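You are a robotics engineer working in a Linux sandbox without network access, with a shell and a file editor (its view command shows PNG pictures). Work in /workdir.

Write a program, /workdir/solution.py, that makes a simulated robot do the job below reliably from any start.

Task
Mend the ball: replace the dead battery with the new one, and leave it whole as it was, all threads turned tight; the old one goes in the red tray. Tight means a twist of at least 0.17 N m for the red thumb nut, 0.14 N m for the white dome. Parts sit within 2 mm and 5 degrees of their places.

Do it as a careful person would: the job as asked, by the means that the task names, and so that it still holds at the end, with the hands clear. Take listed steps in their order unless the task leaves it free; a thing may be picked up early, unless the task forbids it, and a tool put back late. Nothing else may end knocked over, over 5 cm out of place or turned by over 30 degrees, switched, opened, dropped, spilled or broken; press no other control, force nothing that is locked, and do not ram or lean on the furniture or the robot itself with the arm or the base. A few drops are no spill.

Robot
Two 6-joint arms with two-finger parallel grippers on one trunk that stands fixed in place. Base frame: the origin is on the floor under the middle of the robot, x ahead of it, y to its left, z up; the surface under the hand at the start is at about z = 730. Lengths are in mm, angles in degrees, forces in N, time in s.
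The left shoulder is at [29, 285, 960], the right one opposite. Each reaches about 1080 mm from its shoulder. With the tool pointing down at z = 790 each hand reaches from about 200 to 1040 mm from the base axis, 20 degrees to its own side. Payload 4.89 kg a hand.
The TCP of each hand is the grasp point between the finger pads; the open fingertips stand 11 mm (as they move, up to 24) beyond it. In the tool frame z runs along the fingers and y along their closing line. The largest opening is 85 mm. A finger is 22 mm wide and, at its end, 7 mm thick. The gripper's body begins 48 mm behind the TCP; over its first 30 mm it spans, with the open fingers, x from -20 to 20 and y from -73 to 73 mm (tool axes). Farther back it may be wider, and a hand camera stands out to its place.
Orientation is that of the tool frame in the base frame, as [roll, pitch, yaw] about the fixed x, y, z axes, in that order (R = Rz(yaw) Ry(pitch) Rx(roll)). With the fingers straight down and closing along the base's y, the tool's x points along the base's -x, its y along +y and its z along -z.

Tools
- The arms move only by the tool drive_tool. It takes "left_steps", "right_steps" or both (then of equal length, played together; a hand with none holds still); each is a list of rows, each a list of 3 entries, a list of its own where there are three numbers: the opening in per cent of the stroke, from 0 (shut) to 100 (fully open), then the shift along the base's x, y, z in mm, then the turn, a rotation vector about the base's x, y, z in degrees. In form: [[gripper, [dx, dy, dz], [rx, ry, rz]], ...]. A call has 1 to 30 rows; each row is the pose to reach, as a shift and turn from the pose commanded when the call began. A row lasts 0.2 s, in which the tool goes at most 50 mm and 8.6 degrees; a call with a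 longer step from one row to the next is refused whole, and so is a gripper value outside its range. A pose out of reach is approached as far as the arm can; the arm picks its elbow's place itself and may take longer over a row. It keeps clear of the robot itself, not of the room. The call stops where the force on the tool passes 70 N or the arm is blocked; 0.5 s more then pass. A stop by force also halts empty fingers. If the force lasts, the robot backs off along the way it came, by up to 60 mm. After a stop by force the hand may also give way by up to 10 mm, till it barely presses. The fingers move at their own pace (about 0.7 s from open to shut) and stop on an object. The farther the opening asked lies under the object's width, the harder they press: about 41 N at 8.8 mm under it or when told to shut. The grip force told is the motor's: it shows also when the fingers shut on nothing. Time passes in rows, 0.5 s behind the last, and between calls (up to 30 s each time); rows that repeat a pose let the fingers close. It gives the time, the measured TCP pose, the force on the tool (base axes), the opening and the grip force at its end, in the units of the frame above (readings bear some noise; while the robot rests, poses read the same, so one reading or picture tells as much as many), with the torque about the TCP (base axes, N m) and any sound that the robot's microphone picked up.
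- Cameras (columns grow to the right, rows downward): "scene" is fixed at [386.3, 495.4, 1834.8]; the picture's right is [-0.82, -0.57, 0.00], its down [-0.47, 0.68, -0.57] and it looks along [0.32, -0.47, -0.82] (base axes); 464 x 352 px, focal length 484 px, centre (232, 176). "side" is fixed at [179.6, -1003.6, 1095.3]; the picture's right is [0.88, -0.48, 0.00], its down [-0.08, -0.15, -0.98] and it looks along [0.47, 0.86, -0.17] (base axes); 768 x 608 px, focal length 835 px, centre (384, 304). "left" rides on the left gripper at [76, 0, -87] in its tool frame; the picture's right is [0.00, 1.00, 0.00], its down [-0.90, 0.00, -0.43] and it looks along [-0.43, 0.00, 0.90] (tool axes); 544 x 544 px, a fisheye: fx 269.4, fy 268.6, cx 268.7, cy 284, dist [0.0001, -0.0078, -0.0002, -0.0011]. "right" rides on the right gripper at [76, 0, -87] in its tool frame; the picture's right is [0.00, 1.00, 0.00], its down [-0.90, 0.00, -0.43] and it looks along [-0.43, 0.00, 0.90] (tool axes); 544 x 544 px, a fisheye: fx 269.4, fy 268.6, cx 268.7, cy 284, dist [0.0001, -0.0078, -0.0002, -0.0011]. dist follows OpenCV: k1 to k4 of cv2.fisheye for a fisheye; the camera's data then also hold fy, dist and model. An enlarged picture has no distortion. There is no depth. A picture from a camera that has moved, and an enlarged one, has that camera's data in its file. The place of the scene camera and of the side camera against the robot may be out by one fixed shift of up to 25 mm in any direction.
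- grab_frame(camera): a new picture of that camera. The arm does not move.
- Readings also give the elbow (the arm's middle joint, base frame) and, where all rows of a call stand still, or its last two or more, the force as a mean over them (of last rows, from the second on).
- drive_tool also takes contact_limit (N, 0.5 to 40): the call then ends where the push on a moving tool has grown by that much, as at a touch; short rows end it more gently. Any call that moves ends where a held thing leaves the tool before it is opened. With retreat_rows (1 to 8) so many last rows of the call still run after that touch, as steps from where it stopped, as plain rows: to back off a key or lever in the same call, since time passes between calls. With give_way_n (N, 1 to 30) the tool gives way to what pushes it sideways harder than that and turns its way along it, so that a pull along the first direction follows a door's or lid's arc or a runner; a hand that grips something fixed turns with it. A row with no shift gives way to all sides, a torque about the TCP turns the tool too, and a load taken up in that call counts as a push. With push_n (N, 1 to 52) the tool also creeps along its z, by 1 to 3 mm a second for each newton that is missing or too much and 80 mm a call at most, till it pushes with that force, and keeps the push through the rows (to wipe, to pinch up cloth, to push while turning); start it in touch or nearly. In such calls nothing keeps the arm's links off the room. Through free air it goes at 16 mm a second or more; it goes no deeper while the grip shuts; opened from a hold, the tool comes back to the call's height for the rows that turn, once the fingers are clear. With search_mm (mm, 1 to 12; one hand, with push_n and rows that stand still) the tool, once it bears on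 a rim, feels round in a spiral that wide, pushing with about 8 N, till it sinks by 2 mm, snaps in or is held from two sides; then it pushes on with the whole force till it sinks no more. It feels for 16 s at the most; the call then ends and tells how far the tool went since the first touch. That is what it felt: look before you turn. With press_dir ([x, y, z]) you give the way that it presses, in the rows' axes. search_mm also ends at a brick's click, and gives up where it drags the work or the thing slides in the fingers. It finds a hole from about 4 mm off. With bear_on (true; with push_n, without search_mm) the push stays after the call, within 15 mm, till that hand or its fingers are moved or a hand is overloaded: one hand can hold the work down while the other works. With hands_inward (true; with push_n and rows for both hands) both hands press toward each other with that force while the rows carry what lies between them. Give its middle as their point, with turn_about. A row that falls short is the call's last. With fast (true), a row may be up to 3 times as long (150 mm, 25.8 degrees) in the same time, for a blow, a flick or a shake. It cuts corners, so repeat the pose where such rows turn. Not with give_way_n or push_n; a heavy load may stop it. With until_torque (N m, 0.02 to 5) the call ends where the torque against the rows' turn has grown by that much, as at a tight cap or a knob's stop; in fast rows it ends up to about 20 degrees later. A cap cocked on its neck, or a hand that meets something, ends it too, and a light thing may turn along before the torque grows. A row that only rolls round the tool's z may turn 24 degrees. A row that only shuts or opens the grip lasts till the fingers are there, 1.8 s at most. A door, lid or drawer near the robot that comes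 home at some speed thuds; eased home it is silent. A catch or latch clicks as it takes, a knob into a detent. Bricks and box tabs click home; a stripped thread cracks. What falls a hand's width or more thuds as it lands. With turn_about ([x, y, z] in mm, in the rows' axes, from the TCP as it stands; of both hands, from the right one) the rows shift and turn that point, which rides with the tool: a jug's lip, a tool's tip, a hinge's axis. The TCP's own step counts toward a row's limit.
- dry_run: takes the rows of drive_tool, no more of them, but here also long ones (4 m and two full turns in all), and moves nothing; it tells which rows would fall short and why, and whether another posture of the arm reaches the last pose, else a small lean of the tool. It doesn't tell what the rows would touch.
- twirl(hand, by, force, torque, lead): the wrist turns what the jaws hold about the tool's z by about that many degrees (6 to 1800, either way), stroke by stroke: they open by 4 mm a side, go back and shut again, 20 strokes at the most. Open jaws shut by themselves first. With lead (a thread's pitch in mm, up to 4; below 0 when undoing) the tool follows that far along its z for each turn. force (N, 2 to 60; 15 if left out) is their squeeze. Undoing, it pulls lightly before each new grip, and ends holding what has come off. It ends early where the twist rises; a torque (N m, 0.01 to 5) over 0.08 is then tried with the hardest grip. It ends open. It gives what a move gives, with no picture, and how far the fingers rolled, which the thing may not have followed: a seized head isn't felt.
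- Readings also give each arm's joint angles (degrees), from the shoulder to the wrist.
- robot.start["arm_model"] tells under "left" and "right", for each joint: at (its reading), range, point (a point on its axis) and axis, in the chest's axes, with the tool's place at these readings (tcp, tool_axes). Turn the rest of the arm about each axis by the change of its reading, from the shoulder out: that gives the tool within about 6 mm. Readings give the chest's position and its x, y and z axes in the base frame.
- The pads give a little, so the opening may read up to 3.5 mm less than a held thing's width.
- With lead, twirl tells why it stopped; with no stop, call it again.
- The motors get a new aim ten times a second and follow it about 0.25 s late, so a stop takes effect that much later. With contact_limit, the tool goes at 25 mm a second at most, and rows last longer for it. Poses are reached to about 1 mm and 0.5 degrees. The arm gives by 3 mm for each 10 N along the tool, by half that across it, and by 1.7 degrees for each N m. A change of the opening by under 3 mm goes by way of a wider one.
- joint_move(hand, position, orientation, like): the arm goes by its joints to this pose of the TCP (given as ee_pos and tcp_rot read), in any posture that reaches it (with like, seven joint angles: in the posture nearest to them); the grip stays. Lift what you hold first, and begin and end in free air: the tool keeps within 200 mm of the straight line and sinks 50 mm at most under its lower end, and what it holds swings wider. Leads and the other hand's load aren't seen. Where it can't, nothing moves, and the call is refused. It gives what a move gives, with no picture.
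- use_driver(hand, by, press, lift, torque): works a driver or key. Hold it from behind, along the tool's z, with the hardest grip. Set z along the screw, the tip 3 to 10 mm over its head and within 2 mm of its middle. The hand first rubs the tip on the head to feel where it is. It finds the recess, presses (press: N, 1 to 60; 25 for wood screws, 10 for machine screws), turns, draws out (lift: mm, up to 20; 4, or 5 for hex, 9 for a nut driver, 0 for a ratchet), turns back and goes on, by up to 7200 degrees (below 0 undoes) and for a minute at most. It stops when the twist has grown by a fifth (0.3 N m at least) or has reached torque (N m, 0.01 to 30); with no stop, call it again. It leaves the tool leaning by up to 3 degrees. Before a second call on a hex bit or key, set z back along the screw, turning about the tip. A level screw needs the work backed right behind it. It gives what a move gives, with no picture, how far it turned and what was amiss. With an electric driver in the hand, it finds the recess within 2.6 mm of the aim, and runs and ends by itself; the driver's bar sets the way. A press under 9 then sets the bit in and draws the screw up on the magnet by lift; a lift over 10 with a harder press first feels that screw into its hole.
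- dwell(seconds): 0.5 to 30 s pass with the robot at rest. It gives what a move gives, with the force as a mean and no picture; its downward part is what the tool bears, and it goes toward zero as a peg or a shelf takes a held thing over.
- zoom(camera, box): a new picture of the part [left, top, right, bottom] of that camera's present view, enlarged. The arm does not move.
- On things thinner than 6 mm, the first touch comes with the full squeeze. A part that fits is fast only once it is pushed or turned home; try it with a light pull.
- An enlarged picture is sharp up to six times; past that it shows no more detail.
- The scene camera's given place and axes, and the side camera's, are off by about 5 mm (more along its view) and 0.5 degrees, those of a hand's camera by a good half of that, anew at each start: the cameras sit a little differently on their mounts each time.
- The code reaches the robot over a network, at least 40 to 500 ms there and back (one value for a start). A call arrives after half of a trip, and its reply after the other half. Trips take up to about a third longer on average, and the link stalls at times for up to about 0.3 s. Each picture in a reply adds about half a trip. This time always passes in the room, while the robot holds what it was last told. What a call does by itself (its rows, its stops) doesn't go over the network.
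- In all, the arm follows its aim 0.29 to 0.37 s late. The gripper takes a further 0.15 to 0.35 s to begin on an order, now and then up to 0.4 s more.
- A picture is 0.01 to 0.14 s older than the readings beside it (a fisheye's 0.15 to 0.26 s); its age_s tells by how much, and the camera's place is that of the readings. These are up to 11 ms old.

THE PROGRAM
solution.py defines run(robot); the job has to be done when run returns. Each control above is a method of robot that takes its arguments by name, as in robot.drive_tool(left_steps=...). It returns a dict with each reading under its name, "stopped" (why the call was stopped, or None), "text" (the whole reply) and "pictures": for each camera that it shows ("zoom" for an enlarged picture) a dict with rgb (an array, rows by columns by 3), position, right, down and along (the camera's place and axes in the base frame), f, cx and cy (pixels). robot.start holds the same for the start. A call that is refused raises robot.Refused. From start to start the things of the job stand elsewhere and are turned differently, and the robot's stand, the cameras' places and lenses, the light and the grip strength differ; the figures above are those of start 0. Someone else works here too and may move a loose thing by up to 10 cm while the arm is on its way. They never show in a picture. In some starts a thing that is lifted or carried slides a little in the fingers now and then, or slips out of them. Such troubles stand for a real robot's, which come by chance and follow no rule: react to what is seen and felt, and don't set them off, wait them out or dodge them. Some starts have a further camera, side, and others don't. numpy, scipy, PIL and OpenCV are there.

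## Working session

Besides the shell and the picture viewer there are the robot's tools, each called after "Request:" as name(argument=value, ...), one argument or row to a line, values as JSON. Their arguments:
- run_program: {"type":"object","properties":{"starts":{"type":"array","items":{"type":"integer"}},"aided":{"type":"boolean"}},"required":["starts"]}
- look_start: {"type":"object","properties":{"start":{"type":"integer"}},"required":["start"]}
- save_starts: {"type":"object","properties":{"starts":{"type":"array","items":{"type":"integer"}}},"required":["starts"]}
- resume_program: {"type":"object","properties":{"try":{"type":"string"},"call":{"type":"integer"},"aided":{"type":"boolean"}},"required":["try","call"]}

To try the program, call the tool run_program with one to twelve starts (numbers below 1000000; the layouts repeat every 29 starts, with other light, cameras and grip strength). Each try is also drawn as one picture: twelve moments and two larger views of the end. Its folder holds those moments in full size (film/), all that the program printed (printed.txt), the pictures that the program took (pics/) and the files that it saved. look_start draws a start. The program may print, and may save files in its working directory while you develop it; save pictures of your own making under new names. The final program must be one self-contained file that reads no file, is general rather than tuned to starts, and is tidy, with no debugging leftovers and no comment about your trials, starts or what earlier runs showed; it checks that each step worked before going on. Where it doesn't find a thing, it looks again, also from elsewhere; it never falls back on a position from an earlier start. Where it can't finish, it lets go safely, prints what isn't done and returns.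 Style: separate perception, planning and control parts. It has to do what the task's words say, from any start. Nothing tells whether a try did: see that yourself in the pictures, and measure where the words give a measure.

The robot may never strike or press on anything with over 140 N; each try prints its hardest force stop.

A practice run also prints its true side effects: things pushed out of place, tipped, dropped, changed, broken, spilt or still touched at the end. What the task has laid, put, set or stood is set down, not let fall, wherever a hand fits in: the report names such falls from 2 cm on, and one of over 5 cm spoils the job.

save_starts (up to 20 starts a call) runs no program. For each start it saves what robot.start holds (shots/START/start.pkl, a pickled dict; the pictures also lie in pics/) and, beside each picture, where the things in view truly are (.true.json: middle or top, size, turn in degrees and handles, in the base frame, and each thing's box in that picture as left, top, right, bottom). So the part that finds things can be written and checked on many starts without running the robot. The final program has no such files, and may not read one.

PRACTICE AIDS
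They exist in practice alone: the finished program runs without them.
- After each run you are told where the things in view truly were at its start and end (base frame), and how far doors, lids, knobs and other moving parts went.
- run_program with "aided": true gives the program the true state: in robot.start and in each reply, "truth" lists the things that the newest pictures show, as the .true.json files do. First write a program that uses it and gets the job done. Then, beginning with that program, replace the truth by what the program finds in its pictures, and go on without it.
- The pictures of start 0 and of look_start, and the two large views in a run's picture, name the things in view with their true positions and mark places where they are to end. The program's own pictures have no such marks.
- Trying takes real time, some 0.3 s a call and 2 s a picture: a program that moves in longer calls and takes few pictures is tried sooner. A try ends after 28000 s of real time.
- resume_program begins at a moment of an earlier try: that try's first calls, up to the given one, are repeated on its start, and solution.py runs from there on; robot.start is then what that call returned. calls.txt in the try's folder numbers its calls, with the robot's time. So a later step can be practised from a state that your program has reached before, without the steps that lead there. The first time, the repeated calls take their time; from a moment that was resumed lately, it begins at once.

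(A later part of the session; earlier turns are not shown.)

View /tmp/v/o.png

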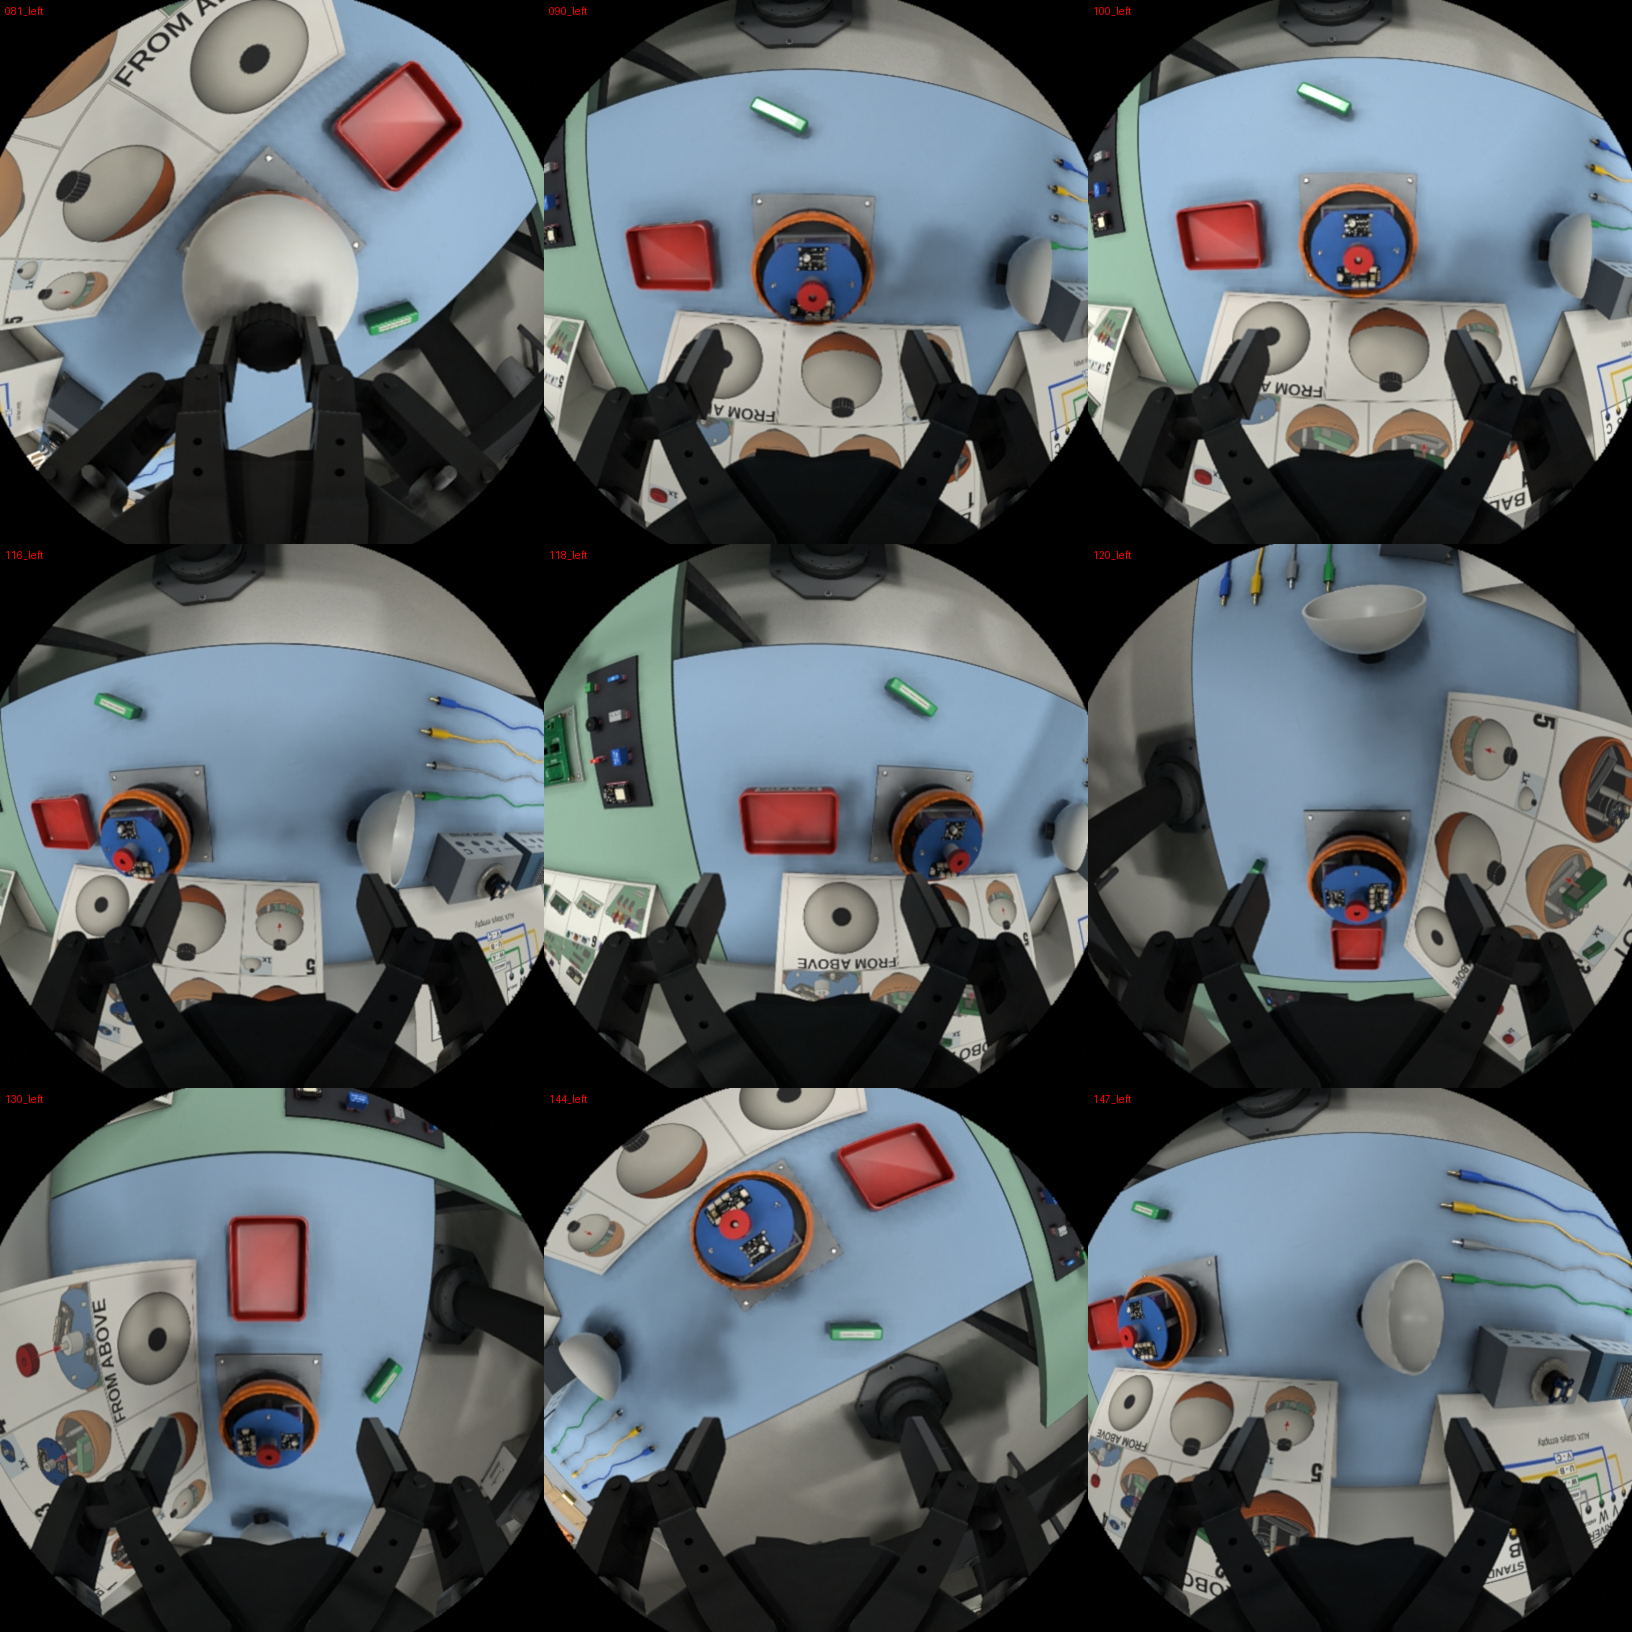

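```bash
cd /workdir; cat src/a_geometry.py src/b_things.py
```

```text
"""Mends the ball: takes off dome, nut and deck, swaps the battery and puts everything back tight.

The file has five parts: geometry, what is known of the things, perception, planning and control.
Lengths are in mm, angles in degrees. A pose or place is a 4 x 4 matrix.
"""
import itertools
from collections import Counter, namedtuple
from dataclasses import dataclass, replace

import cv2
import numpy as np
from scipy import ndimage
from scipy.optimize import least_squares
from scipy.spatial.transform import Rotation


# ====================================================================================== geometry

LEVEL = np.eye(3)
UP = np.array([0.0, 0.0, 1.0])


def pose(position=(0, 0, 0), rotation=LEVEL):
    matrix = np.eye(4)
    matrix[:3, :3], matrix[:3, 3] = rotation, position
    return matrix


def turn(axes, angles):
    return Rotation.from_euler(axes, angles, degrees=True).as_matrix()


def apply(frame, points):
    return np.asarray(points, float) @ frame[:3, :3].T + frame[:3, 3]


def nudged(frame, change, axes=LEVEL):
    """The pose shifted along and turned about the given axes by six numbers."""
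    twist = Rotation.from_rotvec(axes @ change[3:], degrees=True).as_matrix()
    return pose(frame[:3, 3] + axes @ change[:3], twist @ frame[:3, :3])


def raised(frame, height):
    return pose(UP * height) @ frame


def middle(frame):
    return frame[:3, 3]


def wrap(angle):
    return (angle + 180) % 360 - 180


def yaw_of(frame):
    return np.degrees(np.arctan2(frame[1, 0], frame[0, 0]))


def tilt_of(frame):
    return np.degrees(np.arccos(np.clip(frame[2, 2], -1, 1)))


def gap(a, b):
    """The level distance between points."""
    return np.linalg.norm(np.asarray(a)[..., :2] - np.asarray(b)[..., :2], axis=-1)


def ring(radius, z, count=48):
    angle = np.arange(count) * 2 * np.pi / count
    return np.c_[radius * np.cos(angle), radius * np.sin(angle), np.full(count, float(z))]


def lattice(xs, ys, zs):
    return np.array(list(itertools.product(xs, ys, zs)), float)


def span(low, high):
    """Numbers from low to high, at most 5 apart."""
    return np.linspace(low, high, int(np.ceil((high - low) / 5)) + 1)


def block(low, high):
    return lattice(*map(span, low, high))


def cylinder(radius, low, high):
    return np.concatenate([ring(r, z, 4 * int(r / 3 + 1)) for r in span(0, radius) for z in span(low, high)])


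def rounded_box(size, radius):
    bulge = lattice(*[(0, 1, 2)] * 3)[1:]
    bulge *= radius / np.linalg.norm(bulge, axis=1, keepdims=True)
    return (lattice(*[(-1, 1)] * 3)[:, None] * (np.array(size) / 2 - radius + bulge)).reshape(-1, 3)


def rounded_plate(size, radius, z):
    return (lattice((-1, 1), (-1, 1), (0,))[:, None] * np.r_[np.array(size) / 2 - radius, 0]
            + ring(radius, z, 16)).reshape(-1, 3)


def ramp(value, low, high):
    return np.clip((value - low) / (high - low), 0, 1)


# ==================================================================================== the things
# A look gives each pixel of a picture a number that is high on the thing and low around it.

TABLE_Z = 730
TABLE_TINT = (-0.18, 0.14)


def greenness(picture):
    return np.minimum(-picture.red - 1.1 * picture.blue, -1.5 * picture.red)


def redness(picture):
    return picture.red - 1.8 * np.abs(picture.blue - np.clip(picture.blue, 0, 0.25))


def green(picture):
    return ramp(greenness(picture), 0.1, 0.55)


def not_green(picture):
    return 1 - ramp(greenness(picture), 0.3, 0.9)


def red(picture):
    return ramp(redness(picture), 0.05, 0.5)


def deep_red(picture):
    return 1.5 * ramp(redness(picture), 0.3, 1.1)


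def bore(picture):
    return 0.5 * dark(picture) - deep_red(picture)


def orange(picture):
    return ramp(np.minimum(picture.red, -picture.blue), 0.1, 0.3)


def purple(picture):
    return ramp(np.minimum(picture.red + 0.9 * picture.blue, 1.5 * picture.blue), 0.1, 0.55)


def not_purple(picture):
    return 1 - purple(picture)


def blue(picture):
    return ramp(np.minimum(-picture.red, picture.blue), 0.2, 0.44)


def not_blue(picture):
    return 1 - blue(picture)


def gold(picture):
    return 2 * (picture.red - picture.blue)


def paper(picture):
    return 2 * picture.red


def dark(picture):
    return -2 * np.log(picture.light + 40)


def white(picture):
    warmth = np.clip(picture.red - picture.blue, -0.4, 0.2)
    return 2.5 * warmth + 0.6 * np.log(picture.light) - 3 * np.maximum(picture.red - 0.2, 0)


def table_top(picture):
    off_red, off_blue = picture.red - TABLE_TINT[0], picture.blue - TABLE_TINT[1]
    tinted = (np.abs(off_blue - off_red - 0.03) < 0.13) & (np.abs(off_blue + off_red) < 0.12) & (picture.light > 45)
    return tinted | (picture.glare & (picture.blue - picture.red > 0.07))


Outline = namedtuple('Outline', 'corners look face', defaults=[0])     # a convex shape; face 1: on top, -1: below
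Mark = namedtuple('Mark', 'points plain_points normal look')            # a patch on a face, and one beside it


@dataclass(frozen=True, eq=False)
class Thing:
    """A thing's make-up, in its own frame: the origin in its middle, z up."""
    name: str
    solid: np.ndarray               # points all through it
    outlines: tuple                 # the first is that of its coloured bulk
    is_round: bool = False
    attitudes: tuple = (LEVEL,)     # the ways it can lie that have different outlines
    twins: tuple = (LEVEL,)         # turns that keep its outlines, told apart by its marks
    marks: tuple = ()
    seat: tuple = (0, 0, 0)         # its middle in the ball's frame, whose origin is on the table
    entry: float = 0                # how far over its seat it is clear of what guides it
    sunk: float = 0                 # how much of its height its seat hides
    handle: float = 0               # the width of the round boss to take it by, if it has one
    grip_depth: float = 0           # how far the fingertips go below its top
    grip_slack: float = 0           # how much wider the fingers open for it
    lean_shows: float = 1           # how well one picture shows its lean, from 0 to 1
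    pitch: float = 0                # of its thread
    travel: float = 0               # of its thread
    tight: float = 0                # the twist asked for, N m

    @property
    def radius(self):
        return np.linalg.norm(self.solid[:, :2], axis=1).max()

    @property
    def bulk(self):
        """Points all through the box round the thing."""
        return lattice(*np.linspace(self.solid.min(axis=0), self.solid.max(axis=0), 7).T)


def battery(name, colour, not_colour, sticker, **rest):
    outlines = (Outline(rounded_box((63, 15.9, 28.1), 3.5), colour),
                Outline(rounded_plate(sticker, 0.1, 14), not_colour, 1),
                Outline(rounded_plate((40.4, 7.2), 0.1, -14), not_colour, -1))
    attitudes = tuple(turn('xy', angles) for angles in itertools.product((0, 45, 90, 135), (0, 25, -25, 55, -55)))
    return Thing(name, block((-31.5, -8, -14), (31.5, 8, 14)), outlines, attitudes=attitudes,
                 seat=(0, -28, 75), entry=16, sunk=7.5, grip_depth=10.5, grip_slack=7, **rest)


KNOB_OUTLINE = Outline(np.r_[ring(15.6, 37), ring(15.6, 21.4)], dark)
SHELL = np.concatenate([ring(60 * np.cos(angle), 60 * np.sin(angle) - 36.3, 72)
                        for angle in np.radians(np.arange(0, 76, 5))])
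DECK_CUT = np.array([np.inf, 38.2, np.inf])
DECK_PLATE = np.clip(ring(44.1, -6.6, 24), -DECK_CUT, DECK_CUT)
DECK_SOLID = np.r_[np.clip(cylinder(44.1, -8, -6.6), -DECK_CUT, DECK_CUT), cylinder(9, -8, 8),
                   block((-19, 14, -6), (19, 35, -1)), block((-12, -34, -6), (12, -14, -1))]
TRAY_BLOCK = block((-60, -42.5, -14), (60, 42.5, 14))
BIG_BOARD = Mark(lattice((-18, -17, 17, 18), range(20, 31, 2), (-5,)),
                 lattice((-18, -17, 17, 18), range(-30, -19, 2), (-6.6,)), UP, not_blue)
CONTACT_PADS = Mark(lattice((-18, -16, -14, 14, 16, 18), (-2, 0, 2), (-14,)),
                    lattice(range(-8, 9, 2), (-2, 0, 2), (-14,)), -UP, gold)
SIDE_LABEL = Mark(lattice(range(10, 25, 2), (-8,), range(-2, 9, 2)),
                  lattice(range(-10, 5, 2), (-8,), range(-2, 9, 2)), (0, -1, 0), paper)

KNOB = Thing('knob', KNOB_OUTLINE.corners, (KNOB_OUTLINE,), is_round=True)
DOME = Thing('white dome', np.r_[ring(60.5, -37), SHELL, cylinder(16, 22, 37)], (KNOB_OUTLINE, Outline(SHELL, white)),
             is_round=True, attitudes=(LEVEL, *(turn('xz', (lean, way)) for lean, step in ((20, 60), (40, 36), (60, 30))
                                                for way in range(0, 360, step))),
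             seat=(0, 0, 106), entry=14, handle=32, grip_depth=13.5, grip_slack=18, pitch=3, travel=3, tight=0.14)
NUT = Thing('red thumb nut', np.r_[cylinder(12.5, -2, 6), ring(6.5, -6)],
            (Outline(np.r_[ring(12.25, 6.1), ring(12.25, -2)], red),
             Outline(ring(12.2, 6.1), deep_red, 1), Outline(ring(3.35, 6.1), bore, 1),
             Outline(ring(12.2, -2), deep_red, -1), Outline(ring(3.35, -6), bore, -1)),
            is_round=True, attitudes=tuple(turn('x', angle) for angle in range(0, 360, 30)), seat=(0, 0, 112),
            entry=14, grip_depth=9.5, grip_slack=10, lean_shows=0.1, pitch=1, travel=6, tight=0.17)
DECK = Thing('deck', DECK_SOLID,
             (Outline(DECK_PLATE, blue), *(Outline(ring(2.2, -6.6) + (x, 0, 0), not_blue) for x in (-35, 35))),
             attitudes=(LEVEL, *(turn(axis, angle) for axis in 'xy' for angle in (20, -20, 45, -45))),
             twins=(LEVEL, turn('z', 180)), marks=(BIG_BOARD,),
             seat=(0, 0, 98), entry=29, handle=18, grip_depth=11.5, grip_slack=16)
DEAD_BATTERY = battery('dead battery', purple, not_purple, (39.6, 9.6))
NEW_BATTERY = battery('new battery', green, not_green, (40.4, 7.2), marks=(CONTACT_PADS, SIDE_LABEL),
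                      twins=(LEVEL, turn('z', 180), turn('x', 180), turn('y', 180)))
TRAY = Thing('red tray', TRAY_BLOCK[(np.abs(TRAY_BLOCK[:, :2]) > (54, 37)).any(axis=1) | (TRAY_BLOCK[:, 2] < -9)],
             (Outline(np.r_[rounded_plate((120, 85), 10, 13.5), rounded_plate((112, 77), 8, -13)], red),))

OPEN_BALL = np.r_[block((-70, -70, 6), (70, 70, 6)), ring(65, 40, 72),                     # plate and stand
                  cylinder(54, 61, 61), ring(54.5, 69, 72), ring(60.5, 69, 72),            # floor and rim
                  block((-36, -38, 69), (36, -18, 69)), cylinder(17, 68, 88) + (0, 28.5, 0),      # cradle and motor
                  cylinder(4.5, 61, 90), cylinder(3, 90, 114),                             # stud
                  cylinder(4.5, 61, 96) + (35, 0, 0), cylinder(4.5, 61, 96) - (35, 0, 0)]  # posts
BALL_STEPS = ((100, 8), (63, 74), (47, 102), (15, 118))     # radii and heights that hold it, with deck and nut
BOWL_RADIUS, BOWL_FLOOR = 60, 61
TRAY_FLOOR = 4


def fingertip(opening):
    """How far the fingertips stand beyond the grasp point."""
    return np.interp(opening, (17, 34, 60, 85), (24.2, 23.0, 18.9, 10.9))


def finger_span(opening, back):
    """How far the outside of a finger is from the tool's axis, so far behind the fingertip."""
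    flare = np.interp(back, (0, 8, 33, 48, 70, 100), (8, 13, 13.5, 32, 45, 60))
    return np.minimum(opening / 2 + flare, 74)
```

```bash
cd /workdir; cat src/c_perception.py
```

```text
# ==================================================================================== perception

Match = namedtuple('Match', 'place quality mount_change')

RESTING = np.array([5, 5, 0.3, 0.05, 0.05, 10])         # how far a pose may be from its guess, by axis
UPRIGHT = np.array([5, 5, 5, 0.5, 0.5, 10])
ANYHOW = np.array([8, 8, 8, 12, 12, 15])
IN_HAND = np.array([1, 0.7, 4, 0.7, 4, 4])
MOUNT = np.array([3, 3, 3, 0.3, 0.3, 0.3])


class View:
    """The geometry of a hand camera's picture."""

    def __init__(self, data, tool, mount, opening):
        self.tool, self.camera, self.opening = tool, tool @ mount, opening
        self.size = np.array(data['rgb'].shape[1::-1])
        self.focal = np.array([data['f'], data.get('fy', data['f'])])
        self.centre = np.array([data['cx'], data['cy']])
        self.lens = [*data['dist'][::-1], 1] if data.get('model') == 'fisheye' else None

    def project(self, points, mount_change=None):
        camera = self.camera if mount_change is None else nudged(self.camera, mount_change, self.camera[:3, :3])
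        local = (np.asarray(points, float) - middle(camera)) @ camera[:3, :3]
        if self.lens is None:
            return self.centre + self.focal * local[..., :2] / local[..., 2:]
        aside = np.linalg.norm(local[..., :2], axis=-1, keepdims=True) + 1e-9
        angle = np.arctan2(aside, local[..., 2:])
        return self.centre + self.focal * local[..., :2] / aside * angle * np.polyval(self.lens, angle ** 2)

    def rays(self, pixels):
        flat = (np.asarray(pixels, float) - self.centre) / self.focal
        aside = np.linalg.norm(flat, axis=-1, keepdims=True) + 1e-9
        angle = np.arctan(aside) if self.lens is None else aside / np.polyval(self.lens, aside ** 2)
        return np.concatenate([flat / aside * np.sin(angle), np.cos(angle)], axis=-1) @ self.camera[:3, :3].T

    def on_level(self, pixels, z):
        rays, eye = self.rays(pixels), middle(self.camera)
        return eye + rays * (z - eye[2]) / np.minimum(rays[..., 2:], -1e-3)

    def scale(self, point):
        """Pixels to the mm at a point."""
        offset = point - middle(self.camera)
        return self.focal[0] / (offset @ self.camera[:3, 2] if self.lens is None else np.linalg.norm(offset))

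    def facing(self, point, normal):
        """How squarely a surface at a point faces the camera, from 1 to -1."""
        sight = middle(self.camera) - point
        return normal @ sight / np.linalg.norm(sight)

    def shows(self, pixels, margin=1.5):
        """Which pixels lie in the picture and aren't covered by the gripper."""
        shown = ((pixels > 3) & (pixels < self.size - 4)).all(axis=-1)
        if self.lens is not None:
            shown &= np.linalg.norm((pixels - self.centre) / self.focal, axis=-1) < 1.05
        rays = self.rays(pixels) @ self.tool[:3, :3]
        eye = apply(np.linalg.inv(self.tool), middle(self.camera))
        for x in (12, 4, -4, -12):
            crossing = eye + rays * (x - eye[0]) / np.minimum(rays[..., :1], -1e-3)
            aside, back = np.abs(crossing[..., 1]), fingertip(self.opening) - crossing[..., 2]
            shown &= ((back < -margin) | (aside > finger_span(self.opening, 1.5 * back) + 1 + margin)
                      | ((aside < self.opening / 2 - margin) & (back < 55)))
        return shown


class Picture(View):
    """A hand camera's picture: each pixel's lightness, and its red and blue against its green."""

    def __init__(self, data, tool, mount, opening, cast):
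        super().__init__(data, tool, mount, opening)
        rgb = cv2.GaussianBlur(data['rgb'].astype(np.float32), (0, 0), 0.8) + 6
        self.light, self.glare = rgb.mean(axis=2), rgb[..., 2] > 254
        self.red = np.log(rgb[..., 0] / rgb[..., 1]) - cast[0]
        self.blue = np.log(rgb[..., 2] / rgb[..., 1]) - cast[1]


def sample(image, pixels):
    return ndimage.map_coordinates(image.astype(np.float32), [pixels[..., 1], pixels[..., 0]],
                                   order=1, mode='nearest')


def colour_cast(picture):
    """How far the camera's colours are off, judged by the pale blue table in a picture with none taken out."""
    pixels = picture.project(lattice(range(600, 900, 10), range(-300, 300, 10), (TABLE_Z,)))
    pixels = pixels[picture.shows(pixels, 6)]
    tints = np.c_[sample(picture.red, pixels), sample(picture.blue, pixels)]
    bluish = tints[(tints[:, 1] - tints[:, 0] > 0.05) & (sample(picture.light, pixels) > 70)]
    return np.median(bluish, axis=0) - TABLE_TINT if len(bluish) > 50 else np.zeros(2)


def outline(picture, corners, place):
    """Points on a convex shape's outline in a picture, in the shape's frame, and the outline's normals."""
    flat = picture.project(apply(place, corners))
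    order = cv2.convexHull(flat.astype(np.float32), returnPoints=False)[:, 0]
    order = np.r_[order, order[0]]
    sides = np.diff(flat[order], axis=0)
    lengths = np.linalg.norm(sides, axis=1)
    run = np.r_[0, np.cumsum(lengths)]
    count = int(np.clip(run[-1] / picture.scale(middle(place)), 20, 120))
    stations = (np.arange(count) + 0.5) / count * run[-1]
    side = np.searchsorted(run, stations) - 1
    share = ((stations - run[side]) / lengths[side])[:, None]
    points = corners[order[side]] * (1 - share) + corners[order[side + 1]] * share
    return points, np.c_[sides[side, 1], -sides[side, 0]] / lengths[side, None]


def edges(picture, image, corners, place, reach, mount_change):
    """Looks across a shape's outline, within reach, for where the image drops.

    Gives the outline's points, normals that turn pixels into mm, the pixels found and which are clear edges.
    """
    points, normals = outline(picture, corners, place)
    pixels, scale = picture.project(apply(place, points), mount_change), picture.scale(middle(place))
    step = max(0.1, 0.3 / scale)
    offsets = np.arange(-reach - 6 * step, reach + 6.5 * step, step)
    profiles = sample(image, pixels[:, None] + normals[:, None] * offsets[:, None] * scale)
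    drops = np.lib.stride_tricks.sliding_window_view(profiles, 13, axis=1) @ np.sign(np.arange(6, -7, -1)) / 6
    offsets = offsets[6:-6]
    best = np.argmax(drops * np.exp(-0.5 * (offsets / reach) ** 2), axis=1)[:, None]
    around = np.clip(best + np.arange(-3, 4), 0, len(offsets) - 1)
    strength = np.take_along_axis(drops, best, axis=1)
    weights = np.maximum(np.take_along_axis(drops, around, axis=1) - 0.6 * strength, 1e-9)
    found = pixels + normals * scale * np.average(offsets[around], axis=1, weights=weights)[:, None]
    shown = picture.shows(pixels) & picture.shows(found)
    return points[shown], normals[shown] / scale, found[shown], strength[shown, 0] > 0.15


def fit(thing, pictures, guess, spread, axes=LEVEL, reaches=(7, 4, 2, 1.2), calibrate=False):
    """Moves a guessed place, and if asked the camera's mount, till the thing's outlines lie on the edges seen.

    The quality is the share of the visible outlines that ends on an edge.
    """
    spread = np.r_[spread, MOUNT] if calibrate else spread
    change = np.zeros(len(spread))
    layers = [(picture, look(picture), corners) for picture in pictures for corners, look, face in thing.outlines
              if not face or picture.facing(middle(guess), face * guess[:3, 2]) > 0.25]

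    def unpack(change):
        return nudged(guess, change[:6], axes), change[6:] if calibrate else None

    def misses(change):
        place, mount_change = unpack(change)
        return np.concatenate([
            np.where(clear, ((picture.project(apply(place, points), mount_change) - found) * normals).sum(1), 9)
            for picture, points, normals, found, clear in pairs])

    def residuals(change):
        miss, soft = misses(change), reach / 4
        return np.r_[np.sign(miss) * soft * np.sqrt(np.log1p((miss / soft) ** 2)) / 0.6, change / spread]

    for reach in reaches:
        place, mount_change = unpack(change)
        pairs = [(picture, *edges(picture, image, corners, place, reach, mount_change))
                 for picture, image, corners in layers]
        change = least_squares(residuals, change, method='lm', max_nfev=150).x
    on_edge = np.abs(misses(change)) < reaches[-1] / 2
    place, mount_change = unpack(change)
    return Match(place, on_edge.sum() / max(len(on_edge), 30), mount_change)


def hull(pixels):
    return cv2.convexHull(np.asarray(pixels, np.float32))


def centroid(shape):
    moments = cv2.moments(shape)
    return np.array([moments['m10'], moments['m01']]) / moments['m00']


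def patches(picture, thing, z):
    """The hulls of the patches that have the thing's colour; pieces that lie close at height z count as one."""
    mask = (thing.outlines[0].look(picture) > 0.5).astype(np.uint8)
    mask = cv2.morphologyEx(mask, cv2.MORPH_OPEN, np.ones((2, 2) if picture.lens else (5, 5), np.uint8))
    contours, _ = cv2.findContours(mask, cv2.RETR_EXTERNAL, cv2.CHAIN_APPROX_SIMPLE)
    pieces = sorted(((cv2.contourArea(contour), contour) for contour in contours), key=lambda pair: -pair[0])
    pieces = [(area, contour, picture.on_level(centroid(contour), z)) for area, contour in pieces if area > 30]
    while pieces:
        largest, _, centre = pieces[0]
        joins = [area > 0.15 * largest and gap(spot, centre) < 1.5 * thing.radius for area, _, spot in pieces]
        yield hull(np.concatenate([piece[1] for piece in itertools.compress(pieces, joins)]))
        pieces = [piece for piece, joined in zip(pieces, joins) if not joined]


def guesses(thing, centre, sights):
    """(overlap, place) for each attitude, turned so that it best covers the (picture, patch) pairs; the best first."""
    corners, found = thing.outlines[0].corners, []

    def overlap(place):
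        shares = []
        for picture, patch in sights:
            shape = hull(picture.project(apply(place, corners)))
            common, _ = cv2.intersectConvexConvex(shape, patch)
            shares.append(common / (cv2.contourArea(shape) + cv2.contourArea(patch) - common))
        return np.mean(shares)

    for attitude in thing.attitudes:
        yaws = (0,) if thing.is_round and abs(attitude[2, 2]) > 0.9 else range(0, 180, 10)
        turns = [turn('z', yaw) @ attitude for yaw in yaws]
        places = [pose(centre - rotation @ corners.mean(axis=0), rotation) for rotation in turns]
        found.append(max(((overlap(place), place) for place in places), key=lambda pair: pair[0]))
    return sorted(found, key=lambda pair: -pair[0])


def sightings(thing, picture, ball):
    """Rough places of what could be the thing in a wide picture, on the table or in the ball, the likeliest first."""
    on_table, seated = ball[2, 3] - thing.solid[:, 2].min(), ball[2, 3] + thing.seat[2]
    if thing is DOME:
        return [place for level in (on_table, seated) for place in spot_domes(picture, level)
                if (level == seated) == (gap(middle(place), middle(ball)) < BOWL_RADIUS)]
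    rise, found = thing.outlines[0].corners[:, 2].mean(), []
    for patch in patches(picture, thing, on_table):
        centre = picture.on_level(centroid(patch), seated + rise)
        if thing is TRAY or gap(centre, middle(ball)) > BOWL_RADIUS:
            centre = picture.on_level(centroid(patch), on_table + rise)
        if gap(centre, middle(picture.camera)) < 600:
            found.append(guesses(thing, centre, [(picture, patch)])[0])
    return [place for overlap, place in sorted(found, key=lambda pair: -pair[0]) if overlap > 0.4]


def paleness(picture):
    """The lightness of what is white or grey, and next to nothing for what has a colour."""
    return np.where((np.abs(picture.blue - picture.red + 0.1) < 0.3) | (picture.light > 240), picture.light, 1)


def spot_domes(picture, z):
    """The places at this height where a picture shows a black knob on a white dome, the clearest first."""
    spots = lattice(range(450, 1050, 4), range(-450, 450, 4), (z,))
    knob = np.r_[ring(8, 30, 4), ring(0, 30, 1)]
    shell = np.r_[ring(35, 12.5, 6), ring(50, -3, 6)]
    on_knob, on_shell = (picture.project(spots[:, None] + points) for points in (knob, shell))
    contrast = (np.percentile(sample(paleness(picture), on_shell), 30, axis=1)
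                / sample(picture.light, on_knob).max(axis=1) * picture.shows(on_knob[:, -1], 4))
    while contrast.max() > 1.6:
        distance = gap(spots, spots[np.argmax(contrast)])
        yield pose(spots[(distance < 20) & (contrast > 0.7 * contrast.max())].mean(axis=0))
        contrast[distance < 50] = 0


def orange_share(picture, dome):
    """How much of the side that faces the camera shows the ball's orange half, just under a dome at this place."""
    sight, outward = middle(picture.camera) - middle(dome), ring(1, 0)
    front = outward[outward @ sight > 0.85 * np.linalg.norm(sight[:2])]
    latitudes = np.radians(np.arange(-45, 26, 4))[:, None, None]
    points = middle(dome) - 37 * UP + 60 * (front * np.cos(latitudes) + UP * np.sin(latitudes))
    return sample(orange(picture), picture.project(points)).max(axis=0).mean()


def spot_ball(pictures):
    """The dome's place, if two wide pictures agree on one where it sits on the ball; a drawn dome fails in that."""
    seen = [[middle(dome) for dome in spot_domes(picture, TABLE_Z + DOME.seat[2]) if orange_share(picture, dome) > 0.45]
            for picture in pictures]
    return next((pose((one + other) / 2) for one, other in itertools.product(*seen) if gap(one, other) < 28), None)


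def leaning_domes(pictures, rough):
    """Places for the dome, leaning every way, with its knob where close pictures show a black spot in the white."""
    spots = middle(rough) + lattice(range(-90, 91, 4), range(-90, 91, 4), range(-50, 71, 4))
    contrast = np.full(len(spots), np.inf)
    for picture in pictures:
        pixels, scale = picture.project(spots), picture.scale(middle(rough))
        ratio = (ndimage.uniform_filter(paleness(picture), int(60 * scale))
                 / ndimage.maximum_filter(picture.light + 10, int(18 * scale)))
        contrast = np.minimum(contrast, sample(ratio, pixels) * picture.shows(pixels, 4))
    knob = spots[np.argmax(contrast)]
    return [pose(knob - attitude @ KNOB.solid.mean(axis=0), attitude) for attitude in DOME.attitudes]


def triangulate(sights):
    """The point that the middles of (picture, patch) pairs have in common."""
    across = [np.eye(3) - np.outer(ray, ray) for ray in (picture.rays(centroid(patch)) for picture, patch in sights)]
    return np.linalg.solve(sum(across), sum(a @ middle(picture.camera) for a, (picture, _) in zip(across, sights)))


def level_frame(thing, place):
    """The frame made of the thing's own axes whose z is nearest to up, with x along the pads that would hold it."""
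    x, y, z = place[:3, :3].T
    if thing.handle:
        return pose(middle(place), np.c_[y, -x, z])
    if thing.is_round and abs(z[2]) < 0.7:
        x, z = z, UP - z * z[2]
    elif not thing.is_round and abs(x[2]) > 0.7:
        x, z = z, x
    elif abs(y[2]) > abs(z[2]):
        z = y
    z = z * np.sign(z[2]) / np.linalg.norm(z)
    return pose(middle(place), np.c_[x, np.cross(z, x), z])


def levelled(thing, place):
    """The place with the thing's lean taken out."""
    correction, _ = Rotation.align_vectors([UP], [level_frame(thing, place)[:3, 2]])
    return pose(middle(place), correction.as_matrix() @ place[:3, :3])


def foot(thing, place):
    return apply(place, thing.solid)[:, 2].min()


def resting_on(thing, place, z):
    return raised(place, z - foot(thing, place))


def visible(thing, place, ball):
    """The thing without the part that its seat hides, if it is in its seat."""
    if not thing.sunk or np.linalg.norm(middle(place) - apply(ball, thing.seat)) > 6 or abs(place[2, 2]) < 0.95:
        return thing
    bulk, *others = thing.outlines
    corners = np.maximum(bulk.corners, bulk.corners.min(axis=0) + thing.sunk * UP)
    return replace(thing, outlines=(bulk._replace(corners=corners), *others))


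def refined(thing, pictures, match, table_z):
    """The match made exact where the thing proves to stand level, or level on the table."""
    if tilt_of(level_frame(thing, match.place)) > 7:
        return match
    level = levelled(thing, match.place)
    standing = resting_on(thing, level, table_z)
    guess, spread = (standing, RESTING) if abs(standing[2, 3] - level[2, 3]) < 2.5 else (level, UPRIGHT)
    exact = fit(thing, pictures, guess, spread, reaches=(2, 1.2))
    return exact if exact.quality > match.quality - 0.08 else match


def right_way_round(thing, pictures, place):
    """Of the places with the same outline, the one at which the thing's marks are where the pictures show them."""
    def evidence(candidate):
        total = 0
        for picture, mark in itertools.product(pictures, thing.marks):
            points, plain_points = apply(candidate, mark.points), apply(candidate, mark.plain_points)
            facing = picture.facing(points.mean(axis=0), candidate[:3, :3] @ mark.normal)
            marked, plain = (sample(mark.look(picture), picture.project(patch)).mean()
                             for patch in (points, plain_points))
            total += max(facing - 0.1, 0) * (min(marked - plain, 1) - 0.35)
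        return total

    return max((place @ pose(rotation=twin) for twin in thing.twins), key=evidence)


def measure(thing, pictures, rough, ball):
    """The best match of the thing, however it lies near its rough place, in close pictures from two sides."""
    def match_from(start, **options):
        seen = visible(thing, start, ball)
        return refined(seen, pictures, fit(seen, pictures, start, ANYHOW, **options), ball[2, 3])

    matches, sights = [match_from(rough)], []
    if thing is not DOME:
        for picture in pictures:
            centre, scale = picture.project(middle(rough)), picture.scale(middle(rough))
            sights += [(picture, patch) for patch in patches(picture, thing, rough[2, 3])
                       if gap(centroid(patch), centre) < 30 * scale][:1]
        if len(sights) == len(pictures):
            matches += [match_from(start) for _, start in guesses(thing, triangulate(sights), sights)[:6]]
    elif matches[0].quality < 0.65:
        matches += [match_from(start, reaches=(14, 10, 7, 4, 2, 1.2)) for start in leaning_domes(pictures, rough)]
    best = max(matches, key=lambda match: match.quality - 0.05 * max(ball[2, 3] - foot(thing, match.place), 0))
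    return best._replace(place=right_way_round(thing, pictures, best.place))
```

```bash
cd /workdir; cat src/d_planning.py
```

```text
# ====================================================================================== planning
# A stance is a pose of the tool as six numbers: x, y, z, and roll, pitch and heading away from fingers-down.

DOWN = np.diag([-1.0, 1.0, -1.0])
WIDE_OPEN = 85
CAMERA = np.array([76, 0, -87])
ROW_TURN = 8
CELL_SIZE = 4
ALL_ROUND = range(0, 360, 15)
TOO_MUCH = 1e4
PALM = np.r_[lattice((-20, 20), (-20, 0, 20), (-48,)), CAMERA + lattice(*[(-22, 0, 22)] * 3),       # with the wrist
             ring(42, -90, 12), ring(45, -145, 12), lattice((-50, 50), range(-150, 151, 50), (-200, -290))]

Grasp = namedtuple('Grasp', 'tool width oddness', defaults=[0])
Roll = namedtuple('Roll', 'before after width')


def tool_at(stance):
    return pose(stance[:3], turn('xyz', stance[3:]) @ DOWN)


def hand_body(opening):
    """Points all over the fingers, palm, camera and wrist, in the tool's frame."""
    fingers = [(x, side * y, fingertip(opening) - back)
               for x, side, back in lattice((-11, 0, 11), (-1, 1), (0, 8, 16, 25, 33, 48, 57, 70))
               for y in (opening / 2, finger_span(opening, back))]
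    return np.r_[fingers, PALM]


def grasps(thing, place):
    """The ways to take a thing from above. The plain ones, square on and across its middle, have no oddness."""
    frame = level_frame(thing, place)
    on_edge = thing is NUT and abs(place[2, 2]) < 0.7
    all_round = thing.is_round and not on_edge
    for angle in ALL_ROUND if all_round else range(0, 360, 180 if thing.handle else 90):
        square = frame @ pose(rotation=turn('z', angle))
        points = apply(np.linalg.inv(square) @ place, thing.solid)
        low, high = points.min(axis=0), points.max(axis=0)
        width, top = thing.handle or high[1] - low[1], 4 if on_edge else high[2]
        leeway = 6 if thing.is_round or thing.handle else high[0] - 5
        for share, pitch, less in lattice(np.arange(-3, 4) / 3, (0, 20, -20, 40, -40), (0, 4)):
            entry = square @ pose((share * leeway, 0, top), turn('y', pitch) @ DOWN)
            depth, lean = thing.grip_depth - less, np.radians(abs(pitch))
            oddness = 12 * abs(share) + abs(pitch) / 3 + 2 * less + 10 * (angle % 180 > 0 and not all_round)
            if top - depth * np.cos(lean) - 11 * np.sin(lean) > low[2] + 1.5:
                yield Grasp(entry @ pose(UP * (depth - fingertip(width))), width, oddness and oddness + 15)


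def clearance(grasp, slack, points):
    """How near the open fingers come to any of the points on their way in; below zero where they would hit one."""
    x, y, z = apply(np.linalg.inv(grasp.tool), points).T
    back, aside = fingertip(grasp.width) - z, np.abs(y)
    outside = [np.abs(x) - 11, grasp.width / 2 - aside, aside - finger_span(grasp.width + slack, back), -back]
    return np.max(outside, axis=0).min()


def alike(tool, other):
    """Whether two poses put the fingers in about the same place."""
    return np.linalg.norm(middle(tool) - middle(other)) < 5 and np.abs(np.diag(tool.T @ other)[:3]).min() > 0.95


def quarter_rolls(thing, place):
    """The ways to roll a fallen thing a quarter turn toward upright: the tool's poses before and after, the width.

    The tool leans far over where the thing lies low, and a little the other way where it stands high.
    """
    place = levelled(thing, place)
    corners, (along, _, top) = apply(place, thing.solid), place[:3, :3].T
    floor = corners[:, 2].min()
    turns = ALL_ROUND if thing.is_round else (0, 180)
    for axis in [np.cross(top, UP)] if top[2] > -0.7 else [turn('z', angle) @ along for angle in turns]:
        roll = Rotation.from_rotvec(90 * axis, degrees=True).as_matrix()
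        after = resting_on(thing, pose(middle(place), roll @ place[:3, :3]), floor)
        pitches, side = ((60, -30), 90) if after[2, 3] > place[2, 3] else ((-30, 60), -90)
        offsets = 11 * np.abs(np.sin(np.radians(pitches))) + 1.5 + floor - (place[2, 3], after[2, 3])
        tips, width = middle(place) + offsets @ (UP, roll.T @ UP), np.ptp(corners @ axis)
        rotation = turn('yz', (pitches[0], np.degrees(np.arctan2(axis[1], axis[0])) + side)) @ DOWN
        tool = pose(tips - rotation[:, 2] * fingertip(width), rotation)
        yield Roll(tool, after @ np.linalg.inv(place) @ tool, width)


def spun(place, angles):
    """The place turned about the vertical through its middle by each of the angles."""
    return [pose(middle(place), turn('z', angle) @ place[:3, :3]) for angle in angles]


class Arm:
    """Where an arm can take its hand."""

    def __init__(self, start, side):
        self.hub = np.add(start['chest position'], start['arm_model'][side]['point'][0])
        self.sense = np.sign(self.hub[1])
        self.rest = np.array([self.hub[0] + 450, self.hub[1], TABLE_Z + 290, 0, 0, 0])

    def slack(self, points, along=-UP):
        """How far inside the reach points lie, for fingers that point this way."""
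        wrist = points - 242 * along
        bearing = np.radians(self.bearing(wrist))
        ahead = np.stack([np.cos(bearing), np.sin(bearing), 0 * bearing], axis=-1)
        link = np.cross(along, np.cross(UP, ahead))
        forearm = wrist - 100 * link / np.linalg.norm(link, axis=-1, keepdims=True) - self.hub
        return np.sqrt(815 ** 2 - forearm[..., 2] ** 2) - 2 - (forearm * ahead).sum(axis=-1)

    def tool_slack(self, tool):
        return self.slack(middle(tool), tool[:3, 2])

    def within_reach(self, stance):
        outward = (stance[:2] - self.hub[:2]) / gap(stance, self.hub)
        return np.r_[stance[:2] + outward * min(self.tool_slack(tool_at(stance)), 0), stance[2:]]

    def bearing(self, points):
        """The heading at which the wrist is in the middle of its range."""
        offset, distance = points - self.hub, np.maximum(gap(points, self.hub), 134)
        return np.degrees(np.arctan2(offset[..., 1], offset[..., 0]) + self.sense * np.arcsin(134 / distance))

    def stance(self, tool):
        roll, pitch, heading = Rotation.from_matrix(tool[:3, :3] @ DOWN).as_euler('xyz', degrees=True)
        bearing = self.bearing(middle(tool))
        return np.r_[middle(tool), roll, pitch, bearing + wrap(heading - bearing)]

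    def swing(self, tool):
        return self.stance(tool)[5] - self.bearing(middle(tool))

    def strain(self, tool):
        """How ill a pose suits the arm: a little by how far it turns the wrist, wholly if it is past a limit."""
        swing, lean = abs(self.swing(tool)), 180 - tilt_of(tool)
        return swing / 10 + TOO_MUCH * (swing + lean / 2 > 168 or self.tool_slack(tool) < 0)

    def rows(self, stances, step):
        """The stances after the first, with as many between them as keep each step short."""
        rows = []
        for start, end in itertools.pairwise(stances):
            count = int(max(np.linalg.norm((end - start)[:3]) / step, np.abs(end - start)[3:].sum() / ROW_TURN)) + 1
            rows += [self.within_reach(stance) for stance in np.linspace(start, end, count + 1)[1:]]
        return rows


class Scene:
    """What is known of the table and the things on it, and the ways and places for a hand that follow from it."""

    def __init__(self, ball):
        self.ball = ball
        self.places, self.failed_grasps = {}, []
        xs, ys = np.arange(350, 1150, CELL_SIZE), np.arange(-600, 600, CELL_SIZE)
        self.spots = lattice(xs, ys, (0,)).reshape(len(xs), len(ys), 3)
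        self.bare = np.zeros((len(xs), len(ys)), bool)      # where the table was empty when last seen
        self.ground = self.bare.copy()                      # where the table is known to be
        self.surroundings = np.zeros(self.bare.shape)       # the height to keep over all else

    @property
    def table_z(self):
        return self.ball[2, 3]

    def seat(self, thing):
        return self.ball @ pose(thing.seat)

    def turn_ball_to(self, deck):
        self.ball = pose(middle(self.ball), turn('z', yaw_of(deck)))

    def off_axis(self, place):
        return gap(middle(place), middle(self.ball))

    def is_in_ball(self, place):
        return self.off_axis(place) < BOWL_RADIUS and place[2, 3] > self.table_z + BOWL_FLOOR

    @property
    def has_deck_on(self):
        return DECK in self.places and self.is_in_ball(self.places[DECK])

    def is_under_deck(self, thing, place):
        return (thing is NUT and self.has_deck_on and self.is_in_ball(place)
                and place[2, 3] < foot(DECK, self.places[DECK]))

    def lies_level(self, thing, place, height=0):
        return tilt_of(level_frame(thing, place)) < 5 and abs(foot(thing, place) - self.table_z - height) < 3

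    def lies_free(self, thing, place):
        """Whether a thing lies on the table itself, on or over nothing else."""
        beneath = self.at(self.relief(without=thing), apply(place, thing.solid))
        return self.lies_level(thing, place) and not beneath.any()

    def at(self, grid, points):
        cells = np.rint((points[..., :2] - self.spots[0, 0, :2]) / CELL_SIZE).astype(int)
        cells = np.clip(cells, 0, np.array(grid.shape) - 1)
        return grid[cells[..., 0], cells[..., 1]]

    def footprint(self, corners):
        mask = np.zeros(self.bare.shape, np.uint8)
        cells = (corners[:, 1::-1] - self.spots[0, 0, 1::-1]) / CELL_SIZE
        return cv2.fillConvexPoly(mask, np.rint(hull(cells)).astype(np.int32), 1).astype(bool)

    def relief(self, without=None):
        """The height over the table of the ball and the known things, cell by cell."""
        distance = gap(self.spots, middle(self.ball))
        layers = [(distance < radius) * height for radius, height in BALL_STEPS]
        for thing, place in self.places.items():
            if thing is not without:
                corners = apply(place, thing.solid)
                layers.append(self.footprint(corners) * (corners[:, 2].max() - self.table_z))
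        return ndimage.grey_dilation(np.max(layers, axis=0), 3)

    def obstacles(self, without=None):
        return np.maximum(self.relief(without), self.surroundings)

    def headroom(self):
        """The heights for an empty hand to pass over: the obstacles, and the dome wherever it might be."""
        in_ball = gap(self.spots, middle(self.ball)) < BOWL_RADIUS
        return np.maximum(self.obstacles(), DOME.solid[:, 2].max() * 2 + in_ball * (DOME.seat[2] - 37))

    def depths(self, heights, points):
        """How deep points lie in a relief."""
        return self.table_z + self.at(heights, points) - points[..., 2]

    def note(self, picture):
        """Takes in where a wide picture shows the bare table."""
        spots, eye, relief = self.spots + UP * self.table_z, middle(picture.camera), self.relief()
        pixels = picture.project(spots)
        seen = picture.shows(pixels, 5) & (gap(spots, eye) < 3 * (eye[2] - self.table_z))
        for height in range(6, min(int(eye[2] - self.table_z), 150), 9):
            seen &= self.depths(relief, spots + (eye - spots) * height / (eye[2] - self.table_z)) < 0
        bare = ndimage.binary_opening(sample(table_top(picture), pixels) > 0.5, iterations=2)
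        self.bare[seen] = ndimage.binary_closing(bare, iterations=1)[seen]
        parts, _ = ndimage.label(self.ground | self.bare | (relief > 0))
        self.ground = ndimage.binary_fill_holes(parts == self.at(parts, middle(self.ball)))
        in_front = np.cumsum(self.ground, axis=0) == 0
        steep = np.minimum(3 * CELL_SIZE * ndimage.distance_transform_edt(~self.ground), 200)
        self.surroundings = np.where(in_front & self.ground.any(axis=0), 0, steep)

    def is_near(self, place):
        """Whether a place is over the job's own table."""
        return self.at(ndimage.binary_dilation(self.ground, iterations=5), middle(place))

    def touching(self, tool, body, heights):
        return np.maximum(self.depths(heights, apply(tool, body)), 0).sum()

    def failures(self, tool):
        return sum(alike(tool, failed) for failed in self.failed_grasps)

    def best_grasp(self, arm, thing, place, goal):
        """The grasp that leaves the fingers room, hasn't failed, is least odd and suits the thing's goal too."""
        heights = self.obstacles(without=thing)
        in_seat = tilt_of(place) < 10 and np.linalg.norm(middle(place) - middle(self.seat(thing))) < thing.travel + 4
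        clutter = np.concatenate([(self.spots + UP * (self.table_z + self.surroundings[..., None])).reshape(-1, 3),
                                  apply(self.ball, OPEN_BALL),
                                  *(apply(at, other.solid) for other, at in self.places.items() if other is not thing)])
        clutter = clutter[gap(clutter, middle(place)) < 90]
        moves = [np.eye(4)] if goal is None or thing.is_round else [np.eye(4), goal @ np.linalg.inv(place)]
        best, least = None, np.inf
        for grasp in sorted(grasps(thing, place), key=lambda grasp: grasp.oddness):
            if grasp.oddness >= least or (in_seat and grasp.oddness):
                break
            cost = (grasp.oddness + 15 * max(2.5 - clearance(grasp, thing.grip_slack, clutter), 0)
                    + 50 * self.failures(grasp.tool)
                    + sum(arm.strain(move @ grasp.tool) + self.touching(move @ grasp.tool, PALM, heights)
                          for move in moves))
            best, least = (grasp, cost) if cost < least else (best, least)
        return best

    def approach(self, thing, grasp):
        """Where the hand starts to feel its way to a grasp: back along the fingers, till they are over all else."""
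        body, heights = hand_body(grasp.width + thing.grip_slack), self.obstacles(without=thing)
        tools = [grasp.tool @ pose(UP * -(thing.grip_depth + back)) for back in range(14, 70, 6)]
        return min(tools, key=lambda tool: self.touching(tool, body, heights))

    def roll_effort(self, arm, roll, heights):
        """Zero for a roll that touches nothing, lies well within reach, leans across the arm and hasn't failed."""
        body, tools = hand_body(roll.width + 20), (roll.before, roll.after)
        return (sum(self.touching(tool, body, heights) + max(40 - arm.tool_slack(tool), 0) for tool in tools)
                + max(abs(abs(arm.swing(roll.before)) - 90) - 20, 0) + 50 * self.failures(roll.before))

    def route(self, start, goal, body, margin, heights, step):
        """Stances that take a body up, over all on its way by a margin, and down to the goal; it turns upright."""
        upright, line = (1, 1, 1, 0, 0, 1), [start]
        for one, other in itertools.pairwise((start, start * upright, goal * upright, goal)):
            count = int(max(gap(one, other) / step, np.abs(other - one)[3:].sum() / ROW_TURN)) + 1
            line = np.r_[line, np.linspace(one, other, 3 * count + 1)[1:]]
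        lifts = [margin + self.depths(heights, apply(tool_at(stance), body)).max() for stance in line]
        floor = ndimage.maximum_filter1d(line[:, 2] + np.maximum(lifts, 0), 7)
        line[:, 2] = np.minimum(np.maximum.accumulate(floor), np.maximum.accumulate(floor[::-1])[::-1])
        return [*line[::3], goal]

    def over(self, arm, target, heading, back, height):
        """The stance so far back from and over a target, or as much higher as is clear."""
        stance = arm.within_reach(np.r_[target + turn('z', heading) @ (-back, 0, height), 0, 0, heading])
        body = apply(tool_at(stance), hand_body(WIDE_OPEN))
        stance[2] += max(self.depths(self.headroom(), body).max() + 18, 0)
        return arm.within_reach(stance)

    def views(self, arm, thing, place, rank):
        """Two stances, a quarter turn apart, with the clearest view of a thing, or with a view of lower rank."""
        heights, bearing = self.obstacles(without=thing), arm.bearing(middle(place))
        top = np.r_[place[:2, 3], apply(place, thing.solid)[:, 2].max()]
        swings = np.arange(-165, 166, 30)
        stances = [self.over(arm, top, bearing + swing, 25, 55) for swing in swings]
        costs = np.abs(swings) / 10.0
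        for index, stance in enumerate(stances):
            sight = np.linspace(middle(place), apply(tool_at(stance), CAMERA), 25)
            costs[index] += stance[2] + gap(stance, top) + np.maximum(self.depths(heights, sight), 0).sum()
        first = np.roll(np.argsort(costs[:-3] + costs[3:]), -rank)[0]
        return sorted([stances[first], stances[first + 3]], key=lambda stance: -abs(stance[5] - bearing))

    def roominess(self, thing, arms):
        """A score for each cell as a place for the thing: free all round, near the ball, far from the table's edge."""
        free = self.bare & self.ground & (self.relief(without=thing) <= 0)
        room = CELL_SIZE * ndimage.distance_transform_edt(free) - thing.radius
        inland = CELL_SIZE * np.cumsum(self.ground, axis=0) - thing.radius
        slack = np.min([arm.slack(self.spots + UP * (self.table_z + 130)) for arm in arms], axis=0)
        score = (np.minimum(room, 35) + 0.2 * np.minimum(inland, 100) - 0.08 * gap(self.spots, middle(self.ball))
                 + np.minimum(slack - 20, 0))
        return np.where((room > 6) & (slack > 0), score, -np.inf)

    def lying_at(self, thing, place, spot):
        return resting_on(thing, pose(spot, levelled(thing, place)[:3, :3]), self.table_z)

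    def parking(self, thing, place, arms):
        """The best places, turned every way, where the arms can put a thing down lying as it does; maybe none."""
        scores = self.roominess(thing, arms)
        best = np.unravel_index(np.argmax(scores), scores.shape)
        return spun(self.lying_at(thing, place, self.spots[best]), ALL_ROUND) if np.isfinite(scores[best]) else []

    def rolling_places(self, thing, place, arm):
        """The places where the arm has the most room to roll the thing, lying as it does; maybe none."""
        scores = self.roominess(thing, [arm])[::4, ::4]
        heights = ndimage.grey_dilation(self.obstacles(without=thing), 5)
        model = self.lying_at(thing, place, middle(place))
        roll, options = next(quarter_rolls(thing, model)), []
        for spot, score in zip(self.spots[::4, ::4][np.isfinite(scores)], scores[np.isfinite(scores)]):
            angles = arm.bearing(spot) + np.array([90, -90]) - arm.stance(roll.before)[5]
            for option in spun(self.lying_at(thing, place, spot), angles):
                move = option @ np.linalg.inv(model)
                effort = self.roll_effort(arm, Roll(move @ roll.before, move @ roll.after, roll.width), heights)
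                options.append((effort - 0.1 * score, option))
        least = min((cost for cost, _ in options), default=0)
        return [option for cost, option in options if cost < least + 1]
```

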